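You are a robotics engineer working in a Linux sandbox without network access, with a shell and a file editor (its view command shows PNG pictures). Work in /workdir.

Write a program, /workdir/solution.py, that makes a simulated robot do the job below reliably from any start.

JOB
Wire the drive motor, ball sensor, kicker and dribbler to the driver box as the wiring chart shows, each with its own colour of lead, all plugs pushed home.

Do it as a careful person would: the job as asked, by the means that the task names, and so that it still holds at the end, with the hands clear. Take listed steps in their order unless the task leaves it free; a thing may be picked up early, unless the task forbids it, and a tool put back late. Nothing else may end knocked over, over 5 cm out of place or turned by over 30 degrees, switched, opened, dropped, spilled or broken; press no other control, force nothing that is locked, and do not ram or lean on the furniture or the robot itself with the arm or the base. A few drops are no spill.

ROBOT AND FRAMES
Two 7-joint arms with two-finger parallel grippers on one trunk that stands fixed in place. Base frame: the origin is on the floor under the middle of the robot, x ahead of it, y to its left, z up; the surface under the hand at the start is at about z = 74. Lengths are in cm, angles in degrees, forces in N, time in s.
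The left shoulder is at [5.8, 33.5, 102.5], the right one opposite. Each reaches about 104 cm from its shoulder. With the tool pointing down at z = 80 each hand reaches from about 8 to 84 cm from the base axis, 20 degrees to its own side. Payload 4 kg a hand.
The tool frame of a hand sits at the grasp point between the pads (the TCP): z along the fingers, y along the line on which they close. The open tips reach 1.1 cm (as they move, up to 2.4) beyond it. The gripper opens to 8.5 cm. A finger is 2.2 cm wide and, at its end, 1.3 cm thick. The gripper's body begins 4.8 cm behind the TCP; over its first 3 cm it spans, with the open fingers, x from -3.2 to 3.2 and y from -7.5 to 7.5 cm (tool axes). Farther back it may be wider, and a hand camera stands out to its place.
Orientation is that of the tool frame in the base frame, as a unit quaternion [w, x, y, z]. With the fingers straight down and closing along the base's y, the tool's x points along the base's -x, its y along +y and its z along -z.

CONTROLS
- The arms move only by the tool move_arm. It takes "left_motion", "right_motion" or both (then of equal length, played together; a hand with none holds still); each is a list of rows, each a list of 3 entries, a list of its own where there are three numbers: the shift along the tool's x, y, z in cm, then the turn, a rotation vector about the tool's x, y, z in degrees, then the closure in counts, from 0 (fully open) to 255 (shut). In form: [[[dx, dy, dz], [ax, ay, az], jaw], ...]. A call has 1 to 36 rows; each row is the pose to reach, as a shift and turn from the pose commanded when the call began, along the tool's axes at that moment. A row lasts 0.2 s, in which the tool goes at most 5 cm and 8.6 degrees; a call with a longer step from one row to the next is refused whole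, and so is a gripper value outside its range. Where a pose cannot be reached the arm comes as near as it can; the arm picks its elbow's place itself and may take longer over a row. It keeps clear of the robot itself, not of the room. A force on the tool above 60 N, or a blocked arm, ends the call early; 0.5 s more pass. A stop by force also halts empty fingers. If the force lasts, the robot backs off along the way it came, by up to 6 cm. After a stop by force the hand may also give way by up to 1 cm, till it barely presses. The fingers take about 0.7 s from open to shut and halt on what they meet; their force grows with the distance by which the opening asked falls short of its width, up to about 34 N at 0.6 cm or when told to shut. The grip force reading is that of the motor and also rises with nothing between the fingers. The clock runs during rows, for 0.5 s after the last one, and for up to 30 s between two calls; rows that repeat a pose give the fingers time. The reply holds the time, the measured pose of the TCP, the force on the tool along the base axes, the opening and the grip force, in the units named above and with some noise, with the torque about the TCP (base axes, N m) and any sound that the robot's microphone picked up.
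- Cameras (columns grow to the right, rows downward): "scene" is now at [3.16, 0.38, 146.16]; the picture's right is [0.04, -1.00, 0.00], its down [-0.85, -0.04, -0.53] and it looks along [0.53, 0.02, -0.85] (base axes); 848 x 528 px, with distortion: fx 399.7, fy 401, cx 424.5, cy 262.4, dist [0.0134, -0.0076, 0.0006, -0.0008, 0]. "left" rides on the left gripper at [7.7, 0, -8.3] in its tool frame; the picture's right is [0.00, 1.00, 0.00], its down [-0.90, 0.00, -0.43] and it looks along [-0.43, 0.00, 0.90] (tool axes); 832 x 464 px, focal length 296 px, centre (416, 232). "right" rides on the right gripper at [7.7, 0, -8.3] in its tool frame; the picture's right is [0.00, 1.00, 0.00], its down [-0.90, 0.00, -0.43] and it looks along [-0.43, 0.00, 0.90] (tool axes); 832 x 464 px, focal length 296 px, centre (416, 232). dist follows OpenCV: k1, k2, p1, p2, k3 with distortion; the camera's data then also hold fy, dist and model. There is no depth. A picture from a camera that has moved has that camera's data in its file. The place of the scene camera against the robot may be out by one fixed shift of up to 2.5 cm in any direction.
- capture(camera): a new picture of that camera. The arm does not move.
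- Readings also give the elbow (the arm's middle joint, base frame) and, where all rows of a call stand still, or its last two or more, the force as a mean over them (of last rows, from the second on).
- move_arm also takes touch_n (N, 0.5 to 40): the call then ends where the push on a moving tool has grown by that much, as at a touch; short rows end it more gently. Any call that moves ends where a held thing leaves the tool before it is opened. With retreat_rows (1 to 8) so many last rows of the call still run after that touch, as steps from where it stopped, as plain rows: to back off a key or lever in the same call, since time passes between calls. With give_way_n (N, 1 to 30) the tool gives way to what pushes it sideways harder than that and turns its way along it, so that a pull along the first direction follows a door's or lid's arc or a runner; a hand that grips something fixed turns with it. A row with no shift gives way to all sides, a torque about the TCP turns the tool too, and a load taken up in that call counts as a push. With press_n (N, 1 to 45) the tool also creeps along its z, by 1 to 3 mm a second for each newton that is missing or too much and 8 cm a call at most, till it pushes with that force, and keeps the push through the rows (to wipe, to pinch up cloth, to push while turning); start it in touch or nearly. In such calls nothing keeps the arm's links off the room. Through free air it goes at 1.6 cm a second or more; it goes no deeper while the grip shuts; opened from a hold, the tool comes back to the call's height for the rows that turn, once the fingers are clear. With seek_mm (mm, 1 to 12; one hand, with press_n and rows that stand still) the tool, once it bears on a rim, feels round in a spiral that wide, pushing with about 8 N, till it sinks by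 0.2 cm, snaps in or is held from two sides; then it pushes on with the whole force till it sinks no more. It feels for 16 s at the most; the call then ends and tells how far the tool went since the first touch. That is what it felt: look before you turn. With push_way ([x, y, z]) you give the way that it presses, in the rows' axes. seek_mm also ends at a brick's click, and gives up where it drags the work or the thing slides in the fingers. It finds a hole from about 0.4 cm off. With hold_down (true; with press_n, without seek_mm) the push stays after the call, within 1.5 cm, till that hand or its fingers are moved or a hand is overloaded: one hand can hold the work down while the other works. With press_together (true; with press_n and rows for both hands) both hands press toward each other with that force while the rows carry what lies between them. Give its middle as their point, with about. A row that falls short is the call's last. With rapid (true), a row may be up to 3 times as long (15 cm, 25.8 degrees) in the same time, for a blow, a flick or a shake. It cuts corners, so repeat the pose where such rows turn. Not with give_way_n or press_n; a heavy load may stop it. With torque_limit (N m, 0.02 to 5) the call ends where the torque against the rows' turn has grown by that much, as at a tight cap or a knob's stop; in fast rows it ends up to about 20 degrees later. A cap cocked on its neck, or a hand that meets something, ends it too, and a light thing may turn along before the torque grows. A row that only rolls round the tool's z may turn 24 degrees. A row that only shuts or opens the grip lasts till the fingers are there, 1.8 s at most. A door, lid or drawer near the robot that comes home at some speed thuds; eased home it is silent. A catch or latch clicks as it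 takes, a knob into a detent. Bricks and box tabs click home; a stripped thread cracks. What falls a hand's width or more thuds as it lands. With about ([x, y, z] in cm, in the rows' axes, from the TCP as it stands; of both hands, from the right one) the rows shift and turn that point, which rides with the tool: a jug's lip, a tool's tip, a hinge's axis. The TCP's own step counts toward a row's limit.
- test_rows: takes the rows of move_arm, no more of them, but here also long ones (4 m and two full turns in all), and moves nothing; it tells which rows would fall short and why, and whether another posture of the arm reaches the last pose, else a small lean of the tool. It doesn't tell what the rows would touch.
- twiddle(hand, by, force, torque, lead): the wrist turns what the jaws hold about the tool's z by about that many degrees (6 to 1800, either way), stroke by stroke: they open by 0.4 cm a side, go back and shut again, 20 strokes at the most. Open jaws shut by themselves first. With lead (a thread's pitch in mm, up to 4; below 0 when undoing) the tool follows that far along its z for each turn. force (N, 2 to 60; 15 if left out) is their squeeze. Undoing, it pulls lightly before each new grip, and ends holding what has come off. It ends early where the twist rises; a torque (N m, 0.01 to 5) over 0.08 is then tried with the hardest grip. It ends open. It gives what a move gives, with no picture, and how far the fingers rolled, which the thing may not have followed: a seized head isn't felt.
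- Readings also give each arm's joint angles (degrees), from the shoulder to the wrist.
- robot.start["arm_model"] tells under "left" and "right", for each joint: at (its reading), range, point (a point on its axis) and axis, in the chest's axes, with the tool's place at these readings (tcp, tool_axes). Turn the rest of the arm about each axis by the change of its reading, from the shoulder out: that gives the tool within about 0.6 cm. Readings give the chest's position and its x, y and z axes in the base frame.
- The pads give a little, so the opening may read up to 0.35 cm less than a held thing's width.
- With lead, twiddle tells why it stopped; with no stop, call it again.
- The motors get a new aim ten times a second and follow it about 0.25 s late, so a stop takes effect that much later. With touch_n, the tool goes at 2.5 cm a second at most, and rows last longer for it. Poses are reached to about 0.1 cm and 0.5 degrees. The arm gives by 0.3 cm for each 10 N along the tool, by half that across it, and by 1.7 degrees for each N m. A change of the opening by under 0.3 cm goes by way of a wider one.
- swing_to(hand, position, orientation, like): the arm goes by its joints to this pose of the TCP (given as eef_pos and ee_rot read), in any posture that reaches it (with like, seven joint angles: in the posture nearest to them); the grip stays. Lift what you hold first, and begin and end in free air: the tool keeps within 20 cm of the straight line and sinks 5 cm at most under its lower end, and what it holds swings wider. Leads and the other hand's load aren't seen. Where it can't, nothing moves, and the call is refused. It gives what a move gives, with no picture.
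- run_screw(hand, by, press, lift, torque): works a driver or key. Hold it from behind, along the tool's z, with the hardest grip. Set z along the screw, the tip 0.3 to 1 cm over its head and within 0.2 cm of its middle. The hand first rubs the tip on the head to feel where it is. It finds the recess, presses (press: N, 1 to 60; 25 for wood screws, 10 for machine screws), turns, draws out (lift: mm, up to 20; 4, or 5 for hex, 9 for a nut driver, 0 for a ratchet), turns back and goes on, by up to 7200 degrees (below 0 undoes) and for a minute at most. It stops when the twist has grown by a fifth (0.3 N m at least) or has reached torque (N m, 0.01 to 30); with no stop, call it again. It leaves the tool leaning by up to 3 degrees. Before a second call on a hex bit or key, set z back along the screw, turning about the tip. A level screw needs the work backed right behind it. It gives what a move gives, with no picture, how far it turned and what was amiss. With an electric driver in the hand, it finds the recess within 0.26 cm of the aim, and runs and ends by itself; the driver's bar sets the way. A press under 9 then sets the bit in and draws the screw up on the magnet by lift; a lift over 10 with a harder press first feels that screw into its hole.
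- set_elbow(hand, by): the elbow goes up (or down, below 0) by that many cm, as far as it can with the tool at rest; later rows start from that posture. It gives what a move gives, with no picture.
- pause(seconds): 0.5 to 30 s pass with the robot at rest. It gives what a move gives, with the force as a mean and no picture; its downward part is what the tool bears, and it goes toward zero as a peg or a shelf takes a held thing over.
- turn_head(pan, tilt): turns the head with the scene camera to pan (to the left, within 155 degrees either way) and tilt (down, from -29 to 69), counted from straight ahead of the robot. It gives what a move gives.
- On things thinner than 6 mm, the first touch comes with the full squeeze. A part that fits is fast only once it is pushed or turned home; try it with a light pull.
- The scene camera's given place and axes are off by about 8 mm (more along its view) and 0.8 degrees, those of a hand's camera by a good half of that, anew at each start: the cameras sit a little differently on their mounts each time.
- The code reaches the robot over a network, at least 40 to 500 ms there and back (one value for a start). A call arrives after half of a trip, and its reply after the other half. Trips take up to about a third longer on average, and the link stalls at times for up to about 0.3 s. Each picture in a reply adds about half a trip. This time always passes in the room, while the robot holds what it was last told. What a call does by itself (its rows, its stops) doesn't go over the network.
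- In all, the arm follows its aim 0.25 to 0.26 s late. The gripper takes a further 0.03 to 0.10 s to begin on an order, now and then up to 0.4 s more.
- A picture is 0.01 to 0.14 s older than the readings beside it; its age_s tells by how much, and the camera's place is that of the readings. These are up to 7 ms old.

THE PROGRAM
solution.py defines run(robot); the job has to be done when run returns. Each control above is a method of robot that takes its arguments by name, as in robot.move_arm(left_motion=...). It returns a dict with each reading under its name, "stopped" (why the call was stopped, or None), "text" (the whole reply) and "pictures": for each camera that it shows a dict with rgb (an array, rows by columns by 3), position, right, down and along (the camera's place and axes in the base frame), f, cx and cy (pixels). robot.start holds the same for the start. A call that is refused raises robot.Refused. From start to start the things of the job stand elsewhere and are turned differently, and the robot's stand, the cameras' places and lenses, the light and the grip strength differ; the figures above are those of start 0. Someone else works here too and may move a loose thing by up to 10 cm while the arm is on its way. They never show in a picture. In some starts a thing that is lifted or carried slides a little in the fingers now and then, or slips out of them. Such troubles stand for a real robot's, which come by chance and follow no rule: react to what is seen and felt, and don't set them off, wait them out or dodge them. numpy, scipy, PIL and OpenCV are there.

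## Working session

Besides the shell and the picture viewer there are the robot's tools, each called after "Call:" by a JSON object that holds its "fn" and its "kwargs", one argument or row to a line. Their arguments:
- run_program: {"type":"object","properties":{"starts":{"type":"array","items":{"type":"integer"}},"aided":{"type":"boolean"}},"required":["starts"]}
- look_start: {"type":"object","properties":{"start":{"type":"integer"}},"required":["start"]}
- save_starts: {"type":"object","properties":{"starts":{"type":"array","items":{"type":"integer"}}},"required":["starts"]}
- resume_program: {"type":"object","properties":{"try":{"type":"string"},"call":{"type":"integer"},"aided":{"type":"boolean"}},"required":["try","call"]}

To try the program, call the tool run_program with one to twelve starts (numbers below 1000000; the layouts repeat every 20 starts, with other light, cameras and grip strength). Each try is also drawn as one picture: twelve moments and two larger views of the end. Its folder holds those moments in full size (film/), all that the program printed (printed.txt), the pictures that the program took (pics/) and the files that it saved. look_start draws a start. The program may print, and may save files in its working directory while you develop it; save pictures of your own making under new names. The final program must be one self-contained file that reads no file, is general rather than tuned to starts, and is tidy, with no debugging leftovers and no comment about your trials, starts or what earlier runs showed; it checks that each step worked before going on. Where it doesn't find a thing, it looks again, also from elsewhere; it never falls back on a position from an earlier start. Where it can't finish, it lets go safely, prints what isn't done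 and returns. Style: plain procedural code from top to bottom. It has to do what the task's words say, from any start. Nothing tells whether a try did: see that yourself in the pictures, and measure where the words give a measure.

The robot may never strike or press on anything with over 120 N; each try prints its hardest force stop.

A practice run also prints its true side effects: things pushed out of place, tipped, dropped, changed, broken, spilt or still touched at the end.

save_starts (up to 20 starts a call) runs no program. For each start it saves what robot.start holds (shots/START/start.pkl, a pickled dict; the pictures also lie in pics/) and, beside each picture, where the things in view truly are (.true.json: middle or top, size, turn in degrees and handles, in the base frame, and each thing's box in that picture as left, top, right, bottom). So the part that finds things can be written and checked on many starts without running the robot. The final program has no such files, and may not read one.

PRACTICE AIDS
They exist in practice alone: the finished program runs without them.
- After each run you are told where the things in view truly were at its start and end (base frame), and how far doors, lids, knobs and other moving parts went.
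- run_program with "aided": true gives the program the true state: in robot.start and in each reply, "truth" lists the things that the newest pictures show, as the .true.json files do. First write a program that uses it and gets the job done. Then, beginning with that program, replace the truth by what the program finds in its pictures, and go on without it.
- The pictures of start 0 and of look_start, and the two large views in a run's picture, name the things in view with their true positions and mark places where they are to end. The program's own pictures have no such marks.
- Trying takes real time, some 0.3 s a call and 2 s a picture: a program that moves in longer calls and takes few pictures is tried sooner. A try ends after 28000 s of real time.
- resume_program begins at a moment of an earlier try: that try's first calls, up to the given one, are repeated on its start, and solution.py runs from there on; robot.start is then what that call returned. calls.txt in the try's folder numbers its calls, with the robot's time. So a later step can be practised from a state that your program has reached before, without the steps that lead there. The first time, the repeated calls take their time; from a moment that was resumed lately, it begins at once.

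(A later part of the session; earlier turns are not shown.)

```bash
cd /workdir; cat dev/p5_main.py; cat /tmp/x1.py; cat dev/hook.py dev/build.py
```

```text
# ---------------------------------------------------------------- the job

def survey(job, hand):
    """Map the table from three sides."""
    take_over(job, hand)
    rise(job, hand, 18)
    hand.jaw, views = 0, []
    side = np.sign(tool_pose(job, hand)[0][1] + 0.01)
    for place, lean in (([-18, 13 * side, 33], 1), ([-4, 0, 32], -15), ([-18, -13 * side, 33], 1)):
        travel(job, hand, place, (0, lean, 0), step=4.0, settle=1)
        views.append(mark_leads(look(job, hand)))
    scene = map_table(views, job.wiring)
    note('survey', job.now['time'], {s: round(stands_out(p), 2) for s, p in sorted(scene.seats.items())}, *['\n      ' + desc(plug) for plug in scene.loose])
    return scene


def new_step(job, action, scene, plug, hand, flipped, grip, cost, **more):
    """A step with its cost raised by a change of arm or posture, and by setbacks at its grip."""
    setbacks = sum(np.linalg.norm(grip.place - place) < 2.5 for place in job.setbacks)
    cost += (grip.cost + 0.3 * hand.parked + 0.8 * (flipped != hand.flipped) + 2.0 * setbacks
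             - 0.12 * plug.centre[0])
    return SimpleNamespace(action=action, scene=scene, plug=plug, hand=hand, flipped=flipped,
                           grip=grip, cost=cost, **more)


def plugging_steps(job, scene, plug, sockets):
    grips = plug_grips(scene, plug) if plug.quality > CLEARLY_SEEN else []
    mates = [other for other in scene.loose if other.colour == plug.colour and other is not plug]
    steps = []
    for socket, hand, flipped in product(sockets, job.hands, (True, False)):
        grip = best_grip(hand, flipped, grips, socket)
        if grip:
            crossed = any(((mate.centre - plug.centre) @ plug.axes[:, 1] < 0)
                          != (socket == sockets[0]) for mate in mates)
            cost = 2 * (1 - plug.quality) + 1.0 * crossed - 0.7 * (len(sockets) == 1)
            steps.append(new_step(job, plug_in, scene, plug, hand, flipped, grip, cost,
                                  socket=socket))
    return steps


def dragging_steps(job, scene, plug):
    steps, plans = [], {}
    for grip in cable_grips(scene, plug):
        if grip.length not in plans:
            plans[grip.length] = plan_drag(job, scene, plug, grip)
        goal, cost = plans[grip.length]
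        for hand, flipped in product(job.hands, (True, False)):
            found = reachable(hand, flipped, grip, goal + 4 * Z)
            if found:
                steps.append(new_step(job, drag_free, scene, plug, hand, flipped, found, 2 + cost,
                                      goal=goal))
    return steps


def next_step(job, scene):
    """The thing to do that promises the least trouble, or None."""
    steps = []
    for socket, plug in scene.seats.items():
        if stands_out(plug) > HOME_WITHIN:
            steps += plugging_steps(job, scene, plug, [socket])
    for plug in scene.loose:
        sockets = [socket for socket in job.wiring[plug.colour] if socket not in scene.seats]
        direct = plugging_steps(job, scene, plug, sockets)
        steps += direct
        if min([step.cost for step in direct], default=9) > 2.5 - 0.12 * plug.centre[0]:
            steps += dragging_steps(job, scene, plug)
    return min(steps, key=lambda step: step.cost, default=None)


def wire(job):
    hand = min(job.hands, key=lambda hand: hand.parked)
    for _ in range(30):
        scene = survey(job, hand)
        if sum(stands_out(plug) < HOME_WITHIN for plug in scene.seats.values()) == len(SOCKETS):
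            return
        step = next_step(job, scene)
        if step is None:
            raise Unfinished('no loose plug can be taken')
        hand = step.hand
        print(f'{step.action.__name__} {step.plug.colour} with the {hand.name} hand', getattr(step, 'socket', None), getattr(step, 'goal', None))
        note('step', step.flipped, step.cost, step.plug.centre, {k: v for k, v in _fmt(step.grip).items() if k != 'trail'})
        take_over(job, hand, step.flipped)
        if not step.action(job, step):
            note('FAILED')
            job.setbacks.append(step.grip.place)
    raise Unfinished('too many attempts')


def run(robot):
    hands = [new_hand('left', 1, robot.start), new_hand('right', -1, robot.start)]
    job = SimpleNamespace(robot=robot, now=robot.start, hands=hands, setbacks=[])
    try:
        prepare(job)
        wire(job)
        print('All eight plugs are home.')
    except Unfinished as reason:
        print(f'Not done: {reason}.')
    for hand in job.hands:
        park(job, hand)


def prepare(job):
    views = [view for hand in job.hands for view in calibrate(job, hand)]
    job.wiring = read_chart(job, views)
    print(job.wiring)

def state(job, hand, hold, socket, label):
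    p = held_plug(job, hand, hold)
    f = np.array(job.now.get(f'{hand.name}_mean force', reading(job, hand, 'force'))) @ hand.frame
    t = np.array(reading(job, hand, 'torque')) @ hand.frame
    arm = (p.centre + PLUG_HALF[0] * X - tool_pose(job, hand)[0]) / 100
    note(label, job.now['time'], 'out', stands_out(p), 'yz', (p.centre - SOCKETS[socket])[1:], 'ypr', Rotation.from_matrix(p.axes).as_euler('ZYX', degrees=True), 'F', f, 'T', t - np.cross(arm, f), 'SNAP' if 'snap' in job.now['text'] else '')
    return f

def snapped(job): return 'snap' in job.now['text']

def seek(job, hand, hold, socket, force=18):
    shift_by(job, hand, (STANDOFF - 0.1) * X, step=0.1, touch_n=3)
    push_home(job, hand, hold, force)
    state(job, hand, hold, socket, 'seek')
    return snapped(job)

def loop(job, hand, hold, socket, nose=0):
    want = tool_axes(pose_for(hold, np.zeros(3))[1] + [0, nose, 0])
    f = np.zeros(3); push = 0
    for k in range(14):
        axes = tool_pose(job, hand)[1]
        turn = Rotation.from_matrix(axes.T @ want).as_rotvec(degrees=True)
        shift = push * X + 0.035 * f * [0, 1, 1]
        send_rows(job, hand, [[(shift @ axes).tolist(), turn.tolist(), 255]] * 3, about=(hold.centre + 1.6 * hold.axes[:, 0]).tolist())
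        f = state(job, hand, hold, socket, '   loop')
        push = 0.25 * (f[0] > -20)
        if snapped(job): return True

def wiggle(job, hand, hold, socket, **options):
    want = tool_axes(pose_for(hold, np.zeros(3))[1])
    axes = tool_pose(job, hand)[1]
    rows = []
    for k in range(24):
        a = 2 * np.pi * k / 12
        goal = turned('ZY', [1.5 * np.sin(a) * min(k / 6, 1), -1 + 2 * np.cos(a)]) @ want
        rows.append([[0, 0, 0], Rotation.from_matrix(axes.T @ goal).as_rotvec(degrees=True).tolist(), 255])
    send_rows(job, hand, rows, about=(hold.centre + 1.6 * hold.axes[:, 0]).tolist(), press_n=18, push_way=(X @ axes).tolist(), **options)
    state(job, hand, hold, socket, 'wiggle')
    return snapped(job)

def giving(job, hand, hold, socket):
    way = X @ tool_pose(job, hand)[1]
    out = short_of_home(job, hand, hold)
    send_rows(job, hand, [[(s * way).tolist(), [0, 0, 0], 255] for s in np.arange(0.15, out + 0.9, 0.15)], give_way_n=1)
    state(job, hand, hold, socket, 'giving')
    return snapped(job)

def wire(job):
    hand = job.hands[1]; hand.jaw = 255; socket = 5
    hold = new_plug('yellow', np.array([-0.27, 0, 2.1]), tool_axes((0, 9.2, 0)).T)
    for name in ['nose', 'seek loop', 'seek wiggle', 'seek wiggle give', 'giving', 'loop', 'seek giving', 'seek8 loop'] * 2:
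        standoff = seated_plug(hold.colour, socket).centre - (PIN[hold.colour] + STANDOFF) * X
        shift_by(job, hand, (standoff[0] - held_plug(job, hand, hold).centre[0]) * X, step=0.3)
        hold = see_hold(job, hand, hold) or hold
        place, angles = pose_for(hold, standoff)
        angles = angles + [0, 3 * (name == 'nose'), 0]
        place = standoff + 2.1 * X - tool_axes(angles) @ (hold.centre + 2.1 * hold.axes[:, 0])
        line_up(job, hand, place, angles)
        note('TRY', name)
        done = False
        try:
            if name == 'nose' or 'seek' in name: done = seek(job, hand, hold, socket, 8 if 'seek8' in name else 18)
            if not done and 'loop' in name:
                if name == 'loop': shift_by(job, hand, 1.2 * X, step=0.15, touch_n=4)
                done = loop(job, hand, hold, socket)
            if not done and 'wiggle' in name: done = wiggle(job, hand, hold, socket, **(dict(give_way_n=1) if 'give' in name else {}))
            if not done and 'giving' in name: done = giving(job, hand, hold, socket)
        except job.robot.Refused: pass
        note('RESULT', name, done)
        if done:
            relieve(job, hand); set_gap(job, hand, 2.2)
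            hold = new_plug('yellow', np.array([-0.2, 0, 2.0]), tool_axes((0, 10, 0)).T)
            line_up(job, hand, *pose_for(hold, seated_plug('yellow', socket).centre))
            set_gap(job, hand, 1.55); set_gap(job, hand, 0)
    set_gap(job, hand, 2.4); shift_by(job, hand, 8 * Z)


# ---- development only
import pickle as _pickle, time as _time, os as _os
_log = []
def _fmt(v):
    if isinstance(v, SimpleNamespace): return {k: _fmt(x) for k, x in vars(v).items()}
    return np.round(v, 2).tolist() if isinstance(v, (np.ndarray, float, np.floating)) else v
def note(*a):
    print('  #', *[_fmt(v) for v in a])
def desc(p):
    return '%s %s ypr %s q %.2f' % (p.colour, np.round(p.centre, 2).tolist(), Rotation.from_matrix(p.axes).as_euler('ZYX', degrees=True).round(1).tolist(), p.quality)
class _Rec:
    def __init__(self, robot):
        self._r = robot; self.start = robot.start; self.Refused = robot.Refused; self.n = 0
    def __getattr__(self, name):
        def call(**kw):
            try:
                r = getattr(self._r, name)(**kw)
            except self._r.Refused as e:
                _log.append((name, kw, str(e))); print('  # refused', len(_log), name, e); raise
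            s = dict(r); s['pictures'] = {c: dict(p, rgb=cv2.imencode('.png', p['rgb'])[1]) for c, p in r.get('pictures', {}).items()}
            _log.append((name, kw, s)); n = len(_log)
            if r.get('stopped'): print('  # stopped', n, r['stopped'][:110])
            for l in r['text'].split('\n'):
                if 'out of reach' in l or 'heard' in l: print('  #', n, l[:200])
            if name == 'capture': print('  # pic', sum(l[0] == 'capture' for l in _log) - 1, 'call', n)
            return r
        return call
_prepare = prepare
_RESUME = None
def prepare(job):
    if _RESUME is None: return _prepare(job)
    job.wiring = {'red': [0, 3], 'yellow': [1, 5], 'blue': [2, 6], 'green': [4, 7]}
    for h in job.hands:
        v = _RESUME[h.name]
        h.mount, h.origin, h.frame, h.camera_offset = np.array(v[:6]), np.array(v[6:9]), turned('Z', v[9]), np.array(v[10:13])
    job.now = job.robot.pause(seconds=0.5)
    for h in job.hands:
        h.parked = bool(np.linalg.norm(np.array(reading(job, h, 'eef_pos')) - np.array(PARK) * [1, h.side, 1]) < 2)
        h.flipped = reading(job, h, 'joint angles')[5] < 0
        h.jaw = min(max(jaw_for(reading(job, h, 'finger_gap')), 0), 255)
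_run = run
def run(robot):
    t = _time.time()
    try:
        _run(_Rec(robot))
    finally:
        _pickle.dump(({k: v for k, v in robot.start.items() if k != 'pictures'}, _log), open('log.pkl', 'wb'))
        print('  # wall', round(_time.time() - t), 'cpu', round(_time.process_time()))
# python3 dev/build.py [resume RUN] [extra.py]
import sys, glob, re
a = sys.argv[1:]
s = ''.join(open(f).read() for f in sorted(glob.glob('/workdir/dev/p[0-9]_*.py')))
h = open('/workdir/dev/hook.py').read()
if a and a[0] == 'resume':
    d = {}
    for l in open(f'/workdir/runs/{a[1]}/printed.txt'):
        if 'camera set on' in l: name = l.split()[0]
        if '# mount' in l: d[name] = [float(x) for x in re.findall(r'-?\d+\.?\d*', l)][:13]
    h = h.replace('_RESUME = None', f'_RESUME = {d}')
    a = a[2:]
s += ''.join(open(f).read() for f in a) + h
compile(s, 'solution.py', 'exec')
open('/workdir/solution.py', 'w').write(s)
```

```bash
cd /workdir; python3 dev/build.py; cat dev/p2_see.py; cat dev/off.py dev/sc.py dev/show.sh dev/sum.sh dev/calls.py dev/pics.py; cat /tmp/t13.py
```

```text
# ---------------------------------------------------------------- pictures

def look(job, hand):
    view = make_view(hand, job.robot.capture(camera=hand.name)['pictures'][hand.name])
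    tcp, axes = tool_pose(job, hand)
    view.from_tcp, view.tool_axes = view.picture['position'] - to_base(hand, tcp), hand.frame @ axes
    return view


def make_view(hand, picture):
    rgb = picture['rgb'].astype(np.float32)
    pixels = rgb[::4, ::4].reshape(-1, 3)
    level = pixels.mean(1)
    grey = (level > np.median(level)) & (np.ptp(pixels, axis=1) < 0.3 * level)
    if grey.sum() > 100:
        rgb /= np.median(pixels[grey] / level[grey, None], axis=0)
    view = SimpleNamespace(picture=picture, rgb=rgb, grey=rgb.mean(2), f=picture['f'],
                           middle=np.array([picture['cx'], picture['cy']]) - 0.5)
    view.place, view.axes = camera_pose(hand, picture)
    hue = cv2.cvtColor(rgb, cv2.COLOR_RGB2HSV)[..., 0]
    saturation = np.ptp(rgb, axis=2) / (rgb.max(2) + 10)
    view.masks = {colour: (np.abs(wrapped(hue - HUE[colour])) < 18)
                  & (saturation > LEAST_SATURATION[colour]) for colour in HUE}
    view.masks['yellow'] &= hue > 41.5 - 10 * (saturation - 0.38)       # the wood is browner
    view.leads = np.any(list(view.masks.values()), axis=0)
    view.dark = (view.grey < 0.45 * np.percentile(view.grey, 75)) & ~view.leads
    view.tints = {colour: rgb @ np.cos(np.radians(HUE[colour] - np.float32([0, 120, 240])))
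                  for colour in HUE}
    return view


def camera_pose(hand, picture):
    """Place and axes of a hand's camera, put right by what is known of its mount."""
    axes = np.array([picture['right'], picture['down'], picture['along']], float).T
    place = picture['position'] - hand.camera_offset + axes @ hand.mount[:3]
    return to_rig(hand, place), hand.frame.T @ axes @ turned('XYZ', hand.mount[3:])


def project(view, points):
    local = (points - view.place) @ view.axes
    return view.middle + view.f * local[..., :2] / np.maximum(local[..., 2:], 0.1)


def in_picture(view, pixels, margin=0):
    limit = np.array(view.grey.shape[::-1]) - 1 - margin
    return np.all((pixels >= margin) & (pixels <= limit), axis=-1)


def sample(image, pixels):
    return ndimage.map_coordinates(image, [pixels[..., 1], pixels[..., 0]], float, order=1)


def plane_points(middle, across, down, half_width, half_height, pitch):
    u = np.arange(-round(half_width / pitch), round(half_width / pitch) + 1) * pitch
    v = np.arange(-round(half_height / pitch), round(half_height / pitch) + 1) * pitch
    return middle + u[None, :, None] * across + v[:, None, None] * down


# ---------------------------------------------------------------- finding the rig

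def find_socket(view, guess, across, reach):
    """The pixel of the middle of the socket's dark disc near this place, or None."""
    grid = plane_points(guess, across, Z, reach + 1.1, reach + 1.1, 0.05)
    radius = np.linalg.norm(plane_points(np.zeros(3), X, Y, 1.1, 1.1, 0.05), axis=2)
    disc = np.where(radius > SOCKET_RADIUS, 1.0, 0.3 * (np.abs(radius - 0.3) < 0.08))
    patch = sample(view.grey, project(view, grid))
    match = cv2.matchTemplate(patch.astype(np.float32), disc.astype(np.float32),
                              cv2.TM_CCOEFF_NORMED)
    _, likeness, _, (column, row) = cv2.minMaxLoc(match)
    middle = grid[row + len(disc) // 2, column + len(disc) // 2]
    if likeness < 0.75 or not in_picture(view, project(view, middle), 15):
        return None
    spokes = ring(0, 1, 48)[:, 1:]
    terms = np.c_[spokes, np.ones(len(spokes))]
    rays = (spokes @ [across, Z])[:, None] * np.linspace(0.5, 1.0, 26)[:, None]
    for _ in range(3):
        shade = sample(view.grey, project(view, middle + rays))
        dark, light = np.median(shade[:, :4]), np.median(shade[:, -3:])
        if light - dark < 8:
            return None
        rim = 1.01 - 0.02 * np.clip((shade - dark) / (light - dark), 0, 1).sum(1)
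        circle = np.linalg.lstsq(terms, rim, rcond=None)[0]
        middle = middle + circle[:2] @ [across, Z]
    is_round = np.std(rim - terms @ circle) < 0.04 and abs(circle[2] - SOCKET_RADIUS) < 0.1
    return project(view, middle) if is_round else None


def find_sockets(view, reach, origin=np.zeros(3), yaw=0.0):
    """Each socket that shows within reach of its expected place, with its pixel."""
    pixels = [find_socket(view, origin + turned('Z', yaw) @ socket, heading(yaw + 90), reach)
              for socket in SOCKETS]
    return [(socket, pixel) for socket, pixel in zip(SOCKETS, pixels) if pixel is not None]


def find_rig(view):
    """Origin and yaw, in the view's frame, at which the row of sockets shows, or None."""
    shade = np.log(view.grey + 10)
    spots = np.clip(ndimage.gaussian_filter(shade, 6) - ndimage.gaussian_filter(shade, 2), 0, 0.25)
    places = plane_points(np.array([58.0, 0, SOCKETS[0, 2]]), Y, X, 25, 18, 0.3)
    guesses = []
    for yaw in np.arange(-25, 25.1, 0.6):
        score = sum(sample(spots, project(view, places + offset))
                    for offset in SOCKETS[:, 1:2] * heading(yaw + 90))
        for _ in range(2):
            row, column = np.unravel_index(score.argmax(), score.shape)
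            guesses.append((score[row, column], yaw, places[row, column] * [1, 1, 0]))
            score[max(row - 4, 0):row + 5, max(column - 4, 0):column + 5] = 0
    for _, yaw, origin in sorted(guesses, key=lambda guess: -guess[0])[:20]:
        view.sockets = find_sockets(view, 1.4, origin, yaw)
        if len(view.sockets) >= 6:
            return origin, yaw
    return None


def fit_mount(hand, views):
    """Fit the camera's mount and the rig's frame to the sockets seen; gives the miss in pixels."""
    def misses(values):
        hand.mount, hand.origin, hand.frame = values[:6], values[6:9], turned('Z', values[9])
        for view in views:
            view.place, view.axes = camera_pose(hand, view.picture)
        return np.concatenate([project(view, socket) - pixel
                               for view in views for socket, pixel in view.sockets]
                              + [0.2 * values[:6], [0.3 * (values[8] - TABLE_Z)]])

    start = np.r_[hand.mount, hand.origin, yaw_of(hand.frame[:, 0])]
    fitted = least_squares(misses, start, loss='soft_l1', f_scale=0.3).x
    return float(np.median(np.abs(misses(fitted))))


def calibrate(job, hand):
    """Find the rig, and show its sockets to a hand's camera from several sides; gives the views."""
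    mirror = np.array([1, hand.side, 1])
    for far_place, far_lean in (([37, 6, 28], 28), ([32, 12, 32], 24), ([41, -2, 26], 32)):
        take_over(job, hand, flipped=True)
        rise(job, hand, 24)
        hand.origin, hand.frame, hand.mount = TABLE_Z * Z, np.eye(3), np.zeros(6)
        travel(job, hand, far_place * mirror, (0, far_lean, 0), settle=1)
        views = [look(job, hand)]
        found = find_rig(views[0])
        if not found:
            continue
        hand.origin, hand.frame = to_base(hand, found[0]), turned('Z', found[1])
        if fit_mount(hand, views) > 0.5:
            continue
        for place, yaw, lean in (([-14, 12, 22], -18, 18), ([-9, 20, 14], 15, 18),
                                 ([-9, 14, 16], 0, 0), ([-10, 8, 12], -38, 18),
                                 ([-10, 8, 12], 38, 18), ([-9, 2, 11], 0, 33)):
            travel(job, hand, place * mirror, (yaw * hand.side, lean, 0), settle=1)
            views.append(look(job, hand))
            views[-1].sockets = find_sockets(views[-1], 1.2)
            fit_mount(hand, views)
        for view in views:
            view.sockets = find_sockets(view, 0.3)
        if min(len(view.sockets) for view in views) >= 3:
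            terms = np.vstack([np.c_[np.eye(3), view.tool_axes] for view in views])
            seen = np.concatenate([view.from_tcp for view in views])
            hand.camera_offset = np.linalg.lstsq(terms, seen, rcond=None)[0][:3]
            miss = fit_mount(hand, views)
            print(f'{hand.name} camera set on the sockets to {miss:.2f} px')
            note('mount', hand.mount, hand.origin, yaw_of(hand.frame[:, 0]), hand.camera_offset, [len(v.sockets) for v in views])
            if miss < 0.25:
                return views
    raise Unfinished(f'the {hand.name} camera does not show the sockets well enough')


# ---------------------------------------------------------------- reading the chart

def inked_span(ink, axis):
    profile = ndimage.uniform_filter1d(ink.max(axis), 3)
    return np.flatnonzero(profile > 0.45 * profile.max())


def lettering(ink, last_letter=False):
    """A line of print cut out tightly and brought to one size, ready to be compared."""
    ink = np.clip(ink - np.percentile(ink, 30), 0, None)
    columns = inked_span(ink, 0)
    if len(columns) < 3:
        return np.zeros(64 * 16)
    if last_letter:
        columns = columns[np.diff(columns).argmax() + 1:]
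    cut = ink[:, columns[0]:columns[-1] + 1]
    rows = inked_span(cut, 1)
    cut = cut[rows[0]:rows[-1] + 1]
    cut = ndimage.gaussian_filter(cv2.resize(cut, (64, 16), interpolation=cv2.INTER_AREA), 0.8)
    cut = cut.ravel() - cut.mean()
    return cut / (np.linalg.norm(cut) + 1e-9)


def socket_label(views, socket):
    """What is printed over a socket, from the view that shows it largest."""
    half_width, height, half_height = (1.0, 1.7, 0.8) if socket in PORTS else (4.0, 1.5, 0.6)
    grid = plane_points(SOCKETS[socket] + height * Z, -Y, -Z, half_width, half_height, 0.04)

    def size(view):
        corners = project(view, grid[[0, 0, -1, -1], [0, -1, -1, 0]])
        clear = in_picture(view, corners).all() and corners[:, 1].max() < FINGER_ROW + 10
        return clear * cv2.contourArea(corners.astype(np.float32))

    view = max(views, key=size)
    return lettering(-sample(view.grey, project(view, grid)))


def chart_field(view, fields, pixel, port):
    """The white print in the chart's dark field at this pixel, or None."""
    number = fields[int(pixel[1]), int(pixel[0])] if in_picture(view, pixel) else 0
    if not number:
        return None
    hull = cv2.convexHull(np.argwhere(fields == number)[:, ::-1].astype(np.int32))[:, 0]
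    slant = hull @ np.array([[1, -1, -1, 1], [2, 2, -2, -2]])       # the picture is upside down
    corners = hull[slant.argmax(0)].astype(np.float32)
    area = cv2.contourArea(corners)
    if area < 300 or area < 0.85 * cv2.contourArea(hull) or hull[:, 1].max() > FINGER_ROW + 25:
        return None
    warp = cv2.getPerspectiveTransform(corners, np.float32([[0, 0], [240, 0], [240, 64], [0, 64]]))
    return lettering(cv2.warpPerspective(view.grey, warp, (240, 64))[8:-8, 7:-7], port)


def chart_rows(view):
    """For each colour of line on the chart, the print at its left and at its right end."""
    rows = {}
    for colour in HUE:
        blobs, _ = ndimage.label(view.masks[colour])
        for number, box in enumerate(ndimage.find_objects(blobs), 1):
            if box[1].stop - box[1].start < 40 or colour in rows:
                continue
            pixels = np.argwhere(blobs == number)[:, ::-1].astype(float)
            middle = pixels.mean(0)
            along = np.linalg.svd(pixels - middle, full_matrices=False)[2][0]
            along *= np.sign(along[0])
            run = (pixels - middle) @ along
            paper = np.percentile(sample(view.grey, pixels + [0, 0.12 * np.ptp(run)]), 80)
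            fields, _ = ndimage.label(ndimage.binary_opening(ndimage.binary_fill_holes(
                (view.grey < 0.5 * paper) & ~view.leads), np.ones((5, 5))))
            name = chart_field(view, fields, middle + along * (run.max() + 6), False)
            port = chart_field(view, fields, middle + along * (run.min() - 6), True)
            if name is not None and port is not None:
                rows[colour] = name, port
    return rows


def best_match(likeness):
    """Which label each print is, or None unless one way to pair them is clearly the best."""
    orders = np.array(list(permutations(range(len(likeness)))))
    scores = likeness[np.arange(len(likeness)), orders].sum(1)
    second, best = np.sort(scores)[-2:]
    note('likeness', likeness, best - second)
    return orders[scores.argmax()] if best - second > 0.3 and best > 0.5 * len(likeness) else None


def read_chart(job, views):
    """The sockets of each colour's lead, left one first, by the words on chart and boxes."""
    labels = np.array([socket_label(views, socket) for socket in range(len(SOCKETS))])
    prints = {colour: [] for colour in HUE}
    for hand in sorted(job.hands, key=lambda hand: hand.parked):
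        take_over(job, hand)
        rise(job, hand, 26)
        for place, lean in (([-3, 0, 28], 52), ([-1, -2, 31], 46), ([-4, 3, 25], 58)):
            travel(job, hand, np.array(place) * [1, hand.side, 1], (0, lean, 0), settle=1)
            for colour, row in chart_rows(look(job, hand)).items():
                prints[colour].append(row)
            if not all(prints.values()):
                continue
            likeness = np.array([np.mean(rows, axis=0) for rows in prints.values()]) @ labels.T
            devices, ports = best_match(likeness[:, 0, DEVICES]), best_match(likeness[:, 1, PORTS])
            if devices is not None and ports is not None:
                break
        travel(job, hand, [-16, 0, 28], (0, 10, 0))
        if all(prints.values()) and devices is not None and ports is not None:
            return {colour: sorted((DEVICES[device], PORTS[port]))
                    for colour, device, port in zip(prints, devices, ports)}
    raise Unfinished('the wiring chart could not be read')
import pickle, sys, os, glob
os.chdir('/workdir')
def note(*a):
    import numpy as np
    print('  #', *[np.round(v, 2).tolist() if isinstance(v, (np.ndarray, float, np.floating)) else v for v in a])
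for f in sorted(glob.glob('dev/p[0-9]_*.py')):
    exec(compile(open(f).read(), f, 'exec'))
np.set_printoptions(precision=2, suppress=True, linewidth=160)
def load(run):
    start, log = pickle.load(open(f'runs/{run}/log.pkl', 'rb'))
    pics = []; last = start
    for n, (name, kw, r) in enumerate(log, 1):
        if isinstance(r, str): continue
        if name == 'capture':
            p = dict(r['pictures'][kw['camera']]); p['rgb'] = cv2.imdecode(p['rgb'], 1)
            pics.append(SimpleNamespace(call=n, cam=kw['camera'], pic=p, now=last, truth=r.get('truth')))
        elif 'left_eef_pos' in r: last = r
    return start, log, pics
def calibrated(run):
    """hands as the run had them, from its printed mounts"""
    import re
    start, log, pics = load(run)
    hands = {}; name = None
    for l in open(f'runs/{run}/printed.txt'):
        if 'camera set on' in l: name = l.split()[0]
        if '# mount' in l:
            v = [float(x) for x in re.findall(r'-?\d+\.?\d*', l)]
            h = new_hand(name, 1 if name == 'left' else -1, start)
            h.mount, h.origin, h.frame, h.camera_offset = np.array(v[:6]), np.array(v[6:9]), turned('Z', v[9]), np.array(v[10:13])
            hands[name] = h
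    return hands, log, pics
def draw(view, plugs, k=2):
    im = cv2.resize(view.picture['rgb'][..., ::-1], None, fx=k, fy=k, interpolation=cv2.INTER_CUBIC)
    for p in plugs:
        pts, n = outline(view, p)
        for q in project(view, on_plug(p, pts)): cv2.circle(im, tuple(np.round((q + .5) * k * 16 - 8).astype(int)), 14, (255, 0, 255), -1, cv2.LINE_AA, 4)
    return im
def desc(p):
    return '%s %s ypr %s q %.2f' % (p.colour, p.centre, Rotation.from_matrix(p.axes).as_euler('ZYX', degrees=True).round(1), p.quality)
def closeups(run):
    """(pic index of second view, plug) for each 'closer' note"""
    import re
    out = []; k = None
    for l in open(f'runs/{run}/printed.txt'):
        if '# pic' in l: k = int(l.split()[2])
        if '# closer' in l:
            v = [float(x) for x in re.findall(r'-?\d+\.?\d*', l)]
            p = new_plug(l.split()[2], np.array(v[:3]), turned('ZYX', v[3:6])); p.quality = v[6]
            out.append((k, p))
    return out
def crop(im, c, w, h):
    im = cv2.copyMakeBorder(im, h, h, w, w, cv2.BORDER_CONSTANT)
    x, y = int(c[0]) + w - w // 2, int(c[1]) + h - h // 2
    return im[y:y + h, x:x + w]
def grid(ims, cols, out='v/a.png'):
    ims = list(ims)
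    while len(ims) % cols: ims.append(ims[-1] * 0)
    cv2.imwrite(out, np.vstack([np.hstack(ims[i:i + cols]) for i in range(0, len(ims), cols)]))
WIRING={'red': [0, 3], 'yellow': [1, 5], 'blue': [2, 6], 'green': [4, 7]}
BGR={'red':(0,0,220),'yellow':(0,170,220),'blue':(220,80,0),'green':(0,150,0)}
def plot_scene(scene,k=9,paths=True,extra=()):
    """top view and view along x"""
    W,H=int(90*k),int(36*k); im=np.full((H+int(9*k),W,3),255,np.uint8)
    top=lambda p:(int((45-p[1])*k),int((2-p[0])*k)); side=lambda p:(int((45-p[1])*k),int(H+(8.5-p[2])*k))
    cv2.line(im,top((0,35)),top((0,-35)),(120,120,120)); cv2.line(im,side((0,45,0)),side((0,-45,0)),(120,120,120))
    for c,b in scene.cables.items():
        for q in b:
            cv2.circle(im,top(q),max(int(q[3]*k),1),BGR[c],-1 if q[3]<.3 else 1); cv2.circle(im,side(q),1,BGR[c],-1)
    for p in [*scene.seats.values(),*scene.loose]:
        box=on_plug(p,np.array([[-1.4,-.7,0],[1.4,-.7,0],[2.3,0,0],[1.4,.7,0],[-1.4,.7,0]]))
        cv2.polylines(im,[np.array([top(q) for q in box])],True,BGR[p.colour],2 if p.quality>.5 else 1); cv2.circle(im,side(p.centre),int(.7*k),BGR[p.colour],1)
    if paths:
        for p in scene.loose:
            cv2.polylines(im,[np.array([top(q) for q in cable_path(p,scene.cables[p.colour])])+2],False,(0,0,0),1)
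    for a,b in extra: cv2.arrowedLine(im,top(a),top(b),(255,0,255),1,tipLength=.05)
    return im
def _fmt(v):
    if isinstance(v, SimpleNamespace): return {k: _fmt(x) for k, x in vars(v).items()}
    return np.round(v, 2).tolist() if isinstance(v, (np.ndarray, float, np.floating)) else v
def surveys(run):
    """(time, pic indices) of each survey"""
    out=[]; ks=[]
    for l in open(f'runs/{run}/printed.txt'):
        if '# pic' in l: ks.append(int(l.split()[2]))
        if '# survey' in l: out.append((float(l.split()[2]),ks[-3:]))
    return out
def views_of(hands,pics,ks): return [mark_leads(make_view(hands[pics[k].cam],pics[k].pic)) for k in ks]
def photo(pics,k,size=(810,405)): return cv2.resize(pics[k].pic['rgb'][::-1,::-1,::-1],size,interpolation=cv2.INTER_AREA)
# sc.py RUN k0 [k0...]  : map + photo for surveys starting at picture k0
exec(open('/workdir/dev/off.py').read())
ims=[]
args=sys.argv[1:]
for a in args:
    if '_' in a: hands,log,pics=calibrated(a); continue
    ks=[int(x) for x in a.split(',')]
    if len(ks)==1: ks=[ks[0],ks[0]+1,ks[0]+2]
    scene=map_table(views_of(hands,pics,ks),WIRING)
    print(a,' '.join('%s(%.0f,%.0f)%s:%d'%(p.colour[0],*p.centre[:2],'' if p.quality>.5 else '?',len(plug_grips(scene,p))) for p in scene.loose))
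    ims+= [plot_scene(scene),photo(pics,ks[0])]
grid(ims,2)
#!/bin/bash
# show.sh RUN FROM_TIME TO_TIME
awk -v a=$2 -v b=$3 '/# survey/{t=$3} t>=a && t<=b' /workdir/runs/$1/printed.txt | grep -v -E "out of reach.*(joint 6|joint 5, 6) at|it sank and bears again, or is held from two sides; the commanded" | sed -E "s/ ypr / /; s/'(place|angles|gap|room|cost|point|length|note_end)': //g; s/, 'end_angles.*//; s/ it sank.*//; s/, approached as far as the arm can//" | awk '/# pic/{printf "(p%s c%s) ", $3,$5; next} {print}' | cut -c1-170
#!/bin/bash
# compact list of steps per run
for d in /workdir/runs/$1*; do echo "== $(basename $d)"; grep -E "^plug_in|^drag_free|FAILED|stopped|refused|heard|out of reach|Not done|All eight|Error|# survey" $d/printed.txt | grep -v -E "it sank and bears|heard: snap" | sed -E 's/stopped ([0-9]+) stopped in row [0-9]+ \([a-z]+ hand\): (the force on the tool changed|.{30}).*/STOP\1:\2/; s/the force on the tool changed/t/; s/ with the / /; s/ hand//; s/ None//; s/# survey ([0-9]+).*/@\1/; s/plug_in //; s/drag_free/DRAG/; s/ \[.*\]$//' | tr -s ' #\n' ' '; echo; done
exec(open('/workdir/dev/off.py').read())
run,a,b=sys.argv[1],int(sys.argv[2]),int(sys.argv[3])
start,log,pics=load(run)
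for n,(name,kw,r) in enumerate(log,1):
    if not a<=n<=b: continue
    if isinstance(r,str) or name=='capture': print(n,name); continue
    h='left' if 'left_motion' in kw or kw.get('hand')=='left' else 'right'
    if name=='pause': h=sys.argv[4] if len(sys.argv)>4 else h
    rows=kw.get(h+'_motion',[]); hand=new_hand(h,1,start)
    ang=tool_angles(tool_pose(SimpleNamespace(now=r),hand)[1])
    print(n,name,h[0],r['time'],len(rows),np.round(rows[-1][0],2) if rows else '',rows[-1][2] if rows else '',{k:v for k,v in kw.items() if 'motion' not in k and k not in('hand','like','orientation','position')},r[h+'_eef_pos'],ang.round(1),r.get(h+'_mean force',r[h+'_force']),r[h+'_finger_gap'],(r['stopped'] or '')[:30], 'SNAP' if 'snap' in r['text'] else '')
exec(open('/workdir/dev/off.py').read())
run=sys.argv[1]
start,log,pics=load(run)
ims=[]
for k in sys.argv[2:]:
    im=pics[int(k)].pic['rgb'][::-1,::-1,::-1].copy()
    cv2.putText(im,k,(5,20),0,.7,(255,0,255),2)
    ims.append(im)
grid(ims,2 if len(ims)>1 else 1)
exec(open('/workdir/dev/off.py').read())
import time
for run in sys.argv[1:]:
  hands,log,pics=calibrated(run); print(run)
  for t,ks in surveys(run)[:26]:
    t0=time.time()
    scene=map_table(views_of(hands,pics,ks),WIRING)
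    print(' ',t,ks,len(scene.seats),' '.join('%s(%.0f,%.0f)%s:%d'%(p.colour[0],*p.centre[:2],'' if p.quality>.5 else '?',len(plug_grips(scene,p))) for p in scene.loose),round(time.time()-t0,1),flush=True)
```

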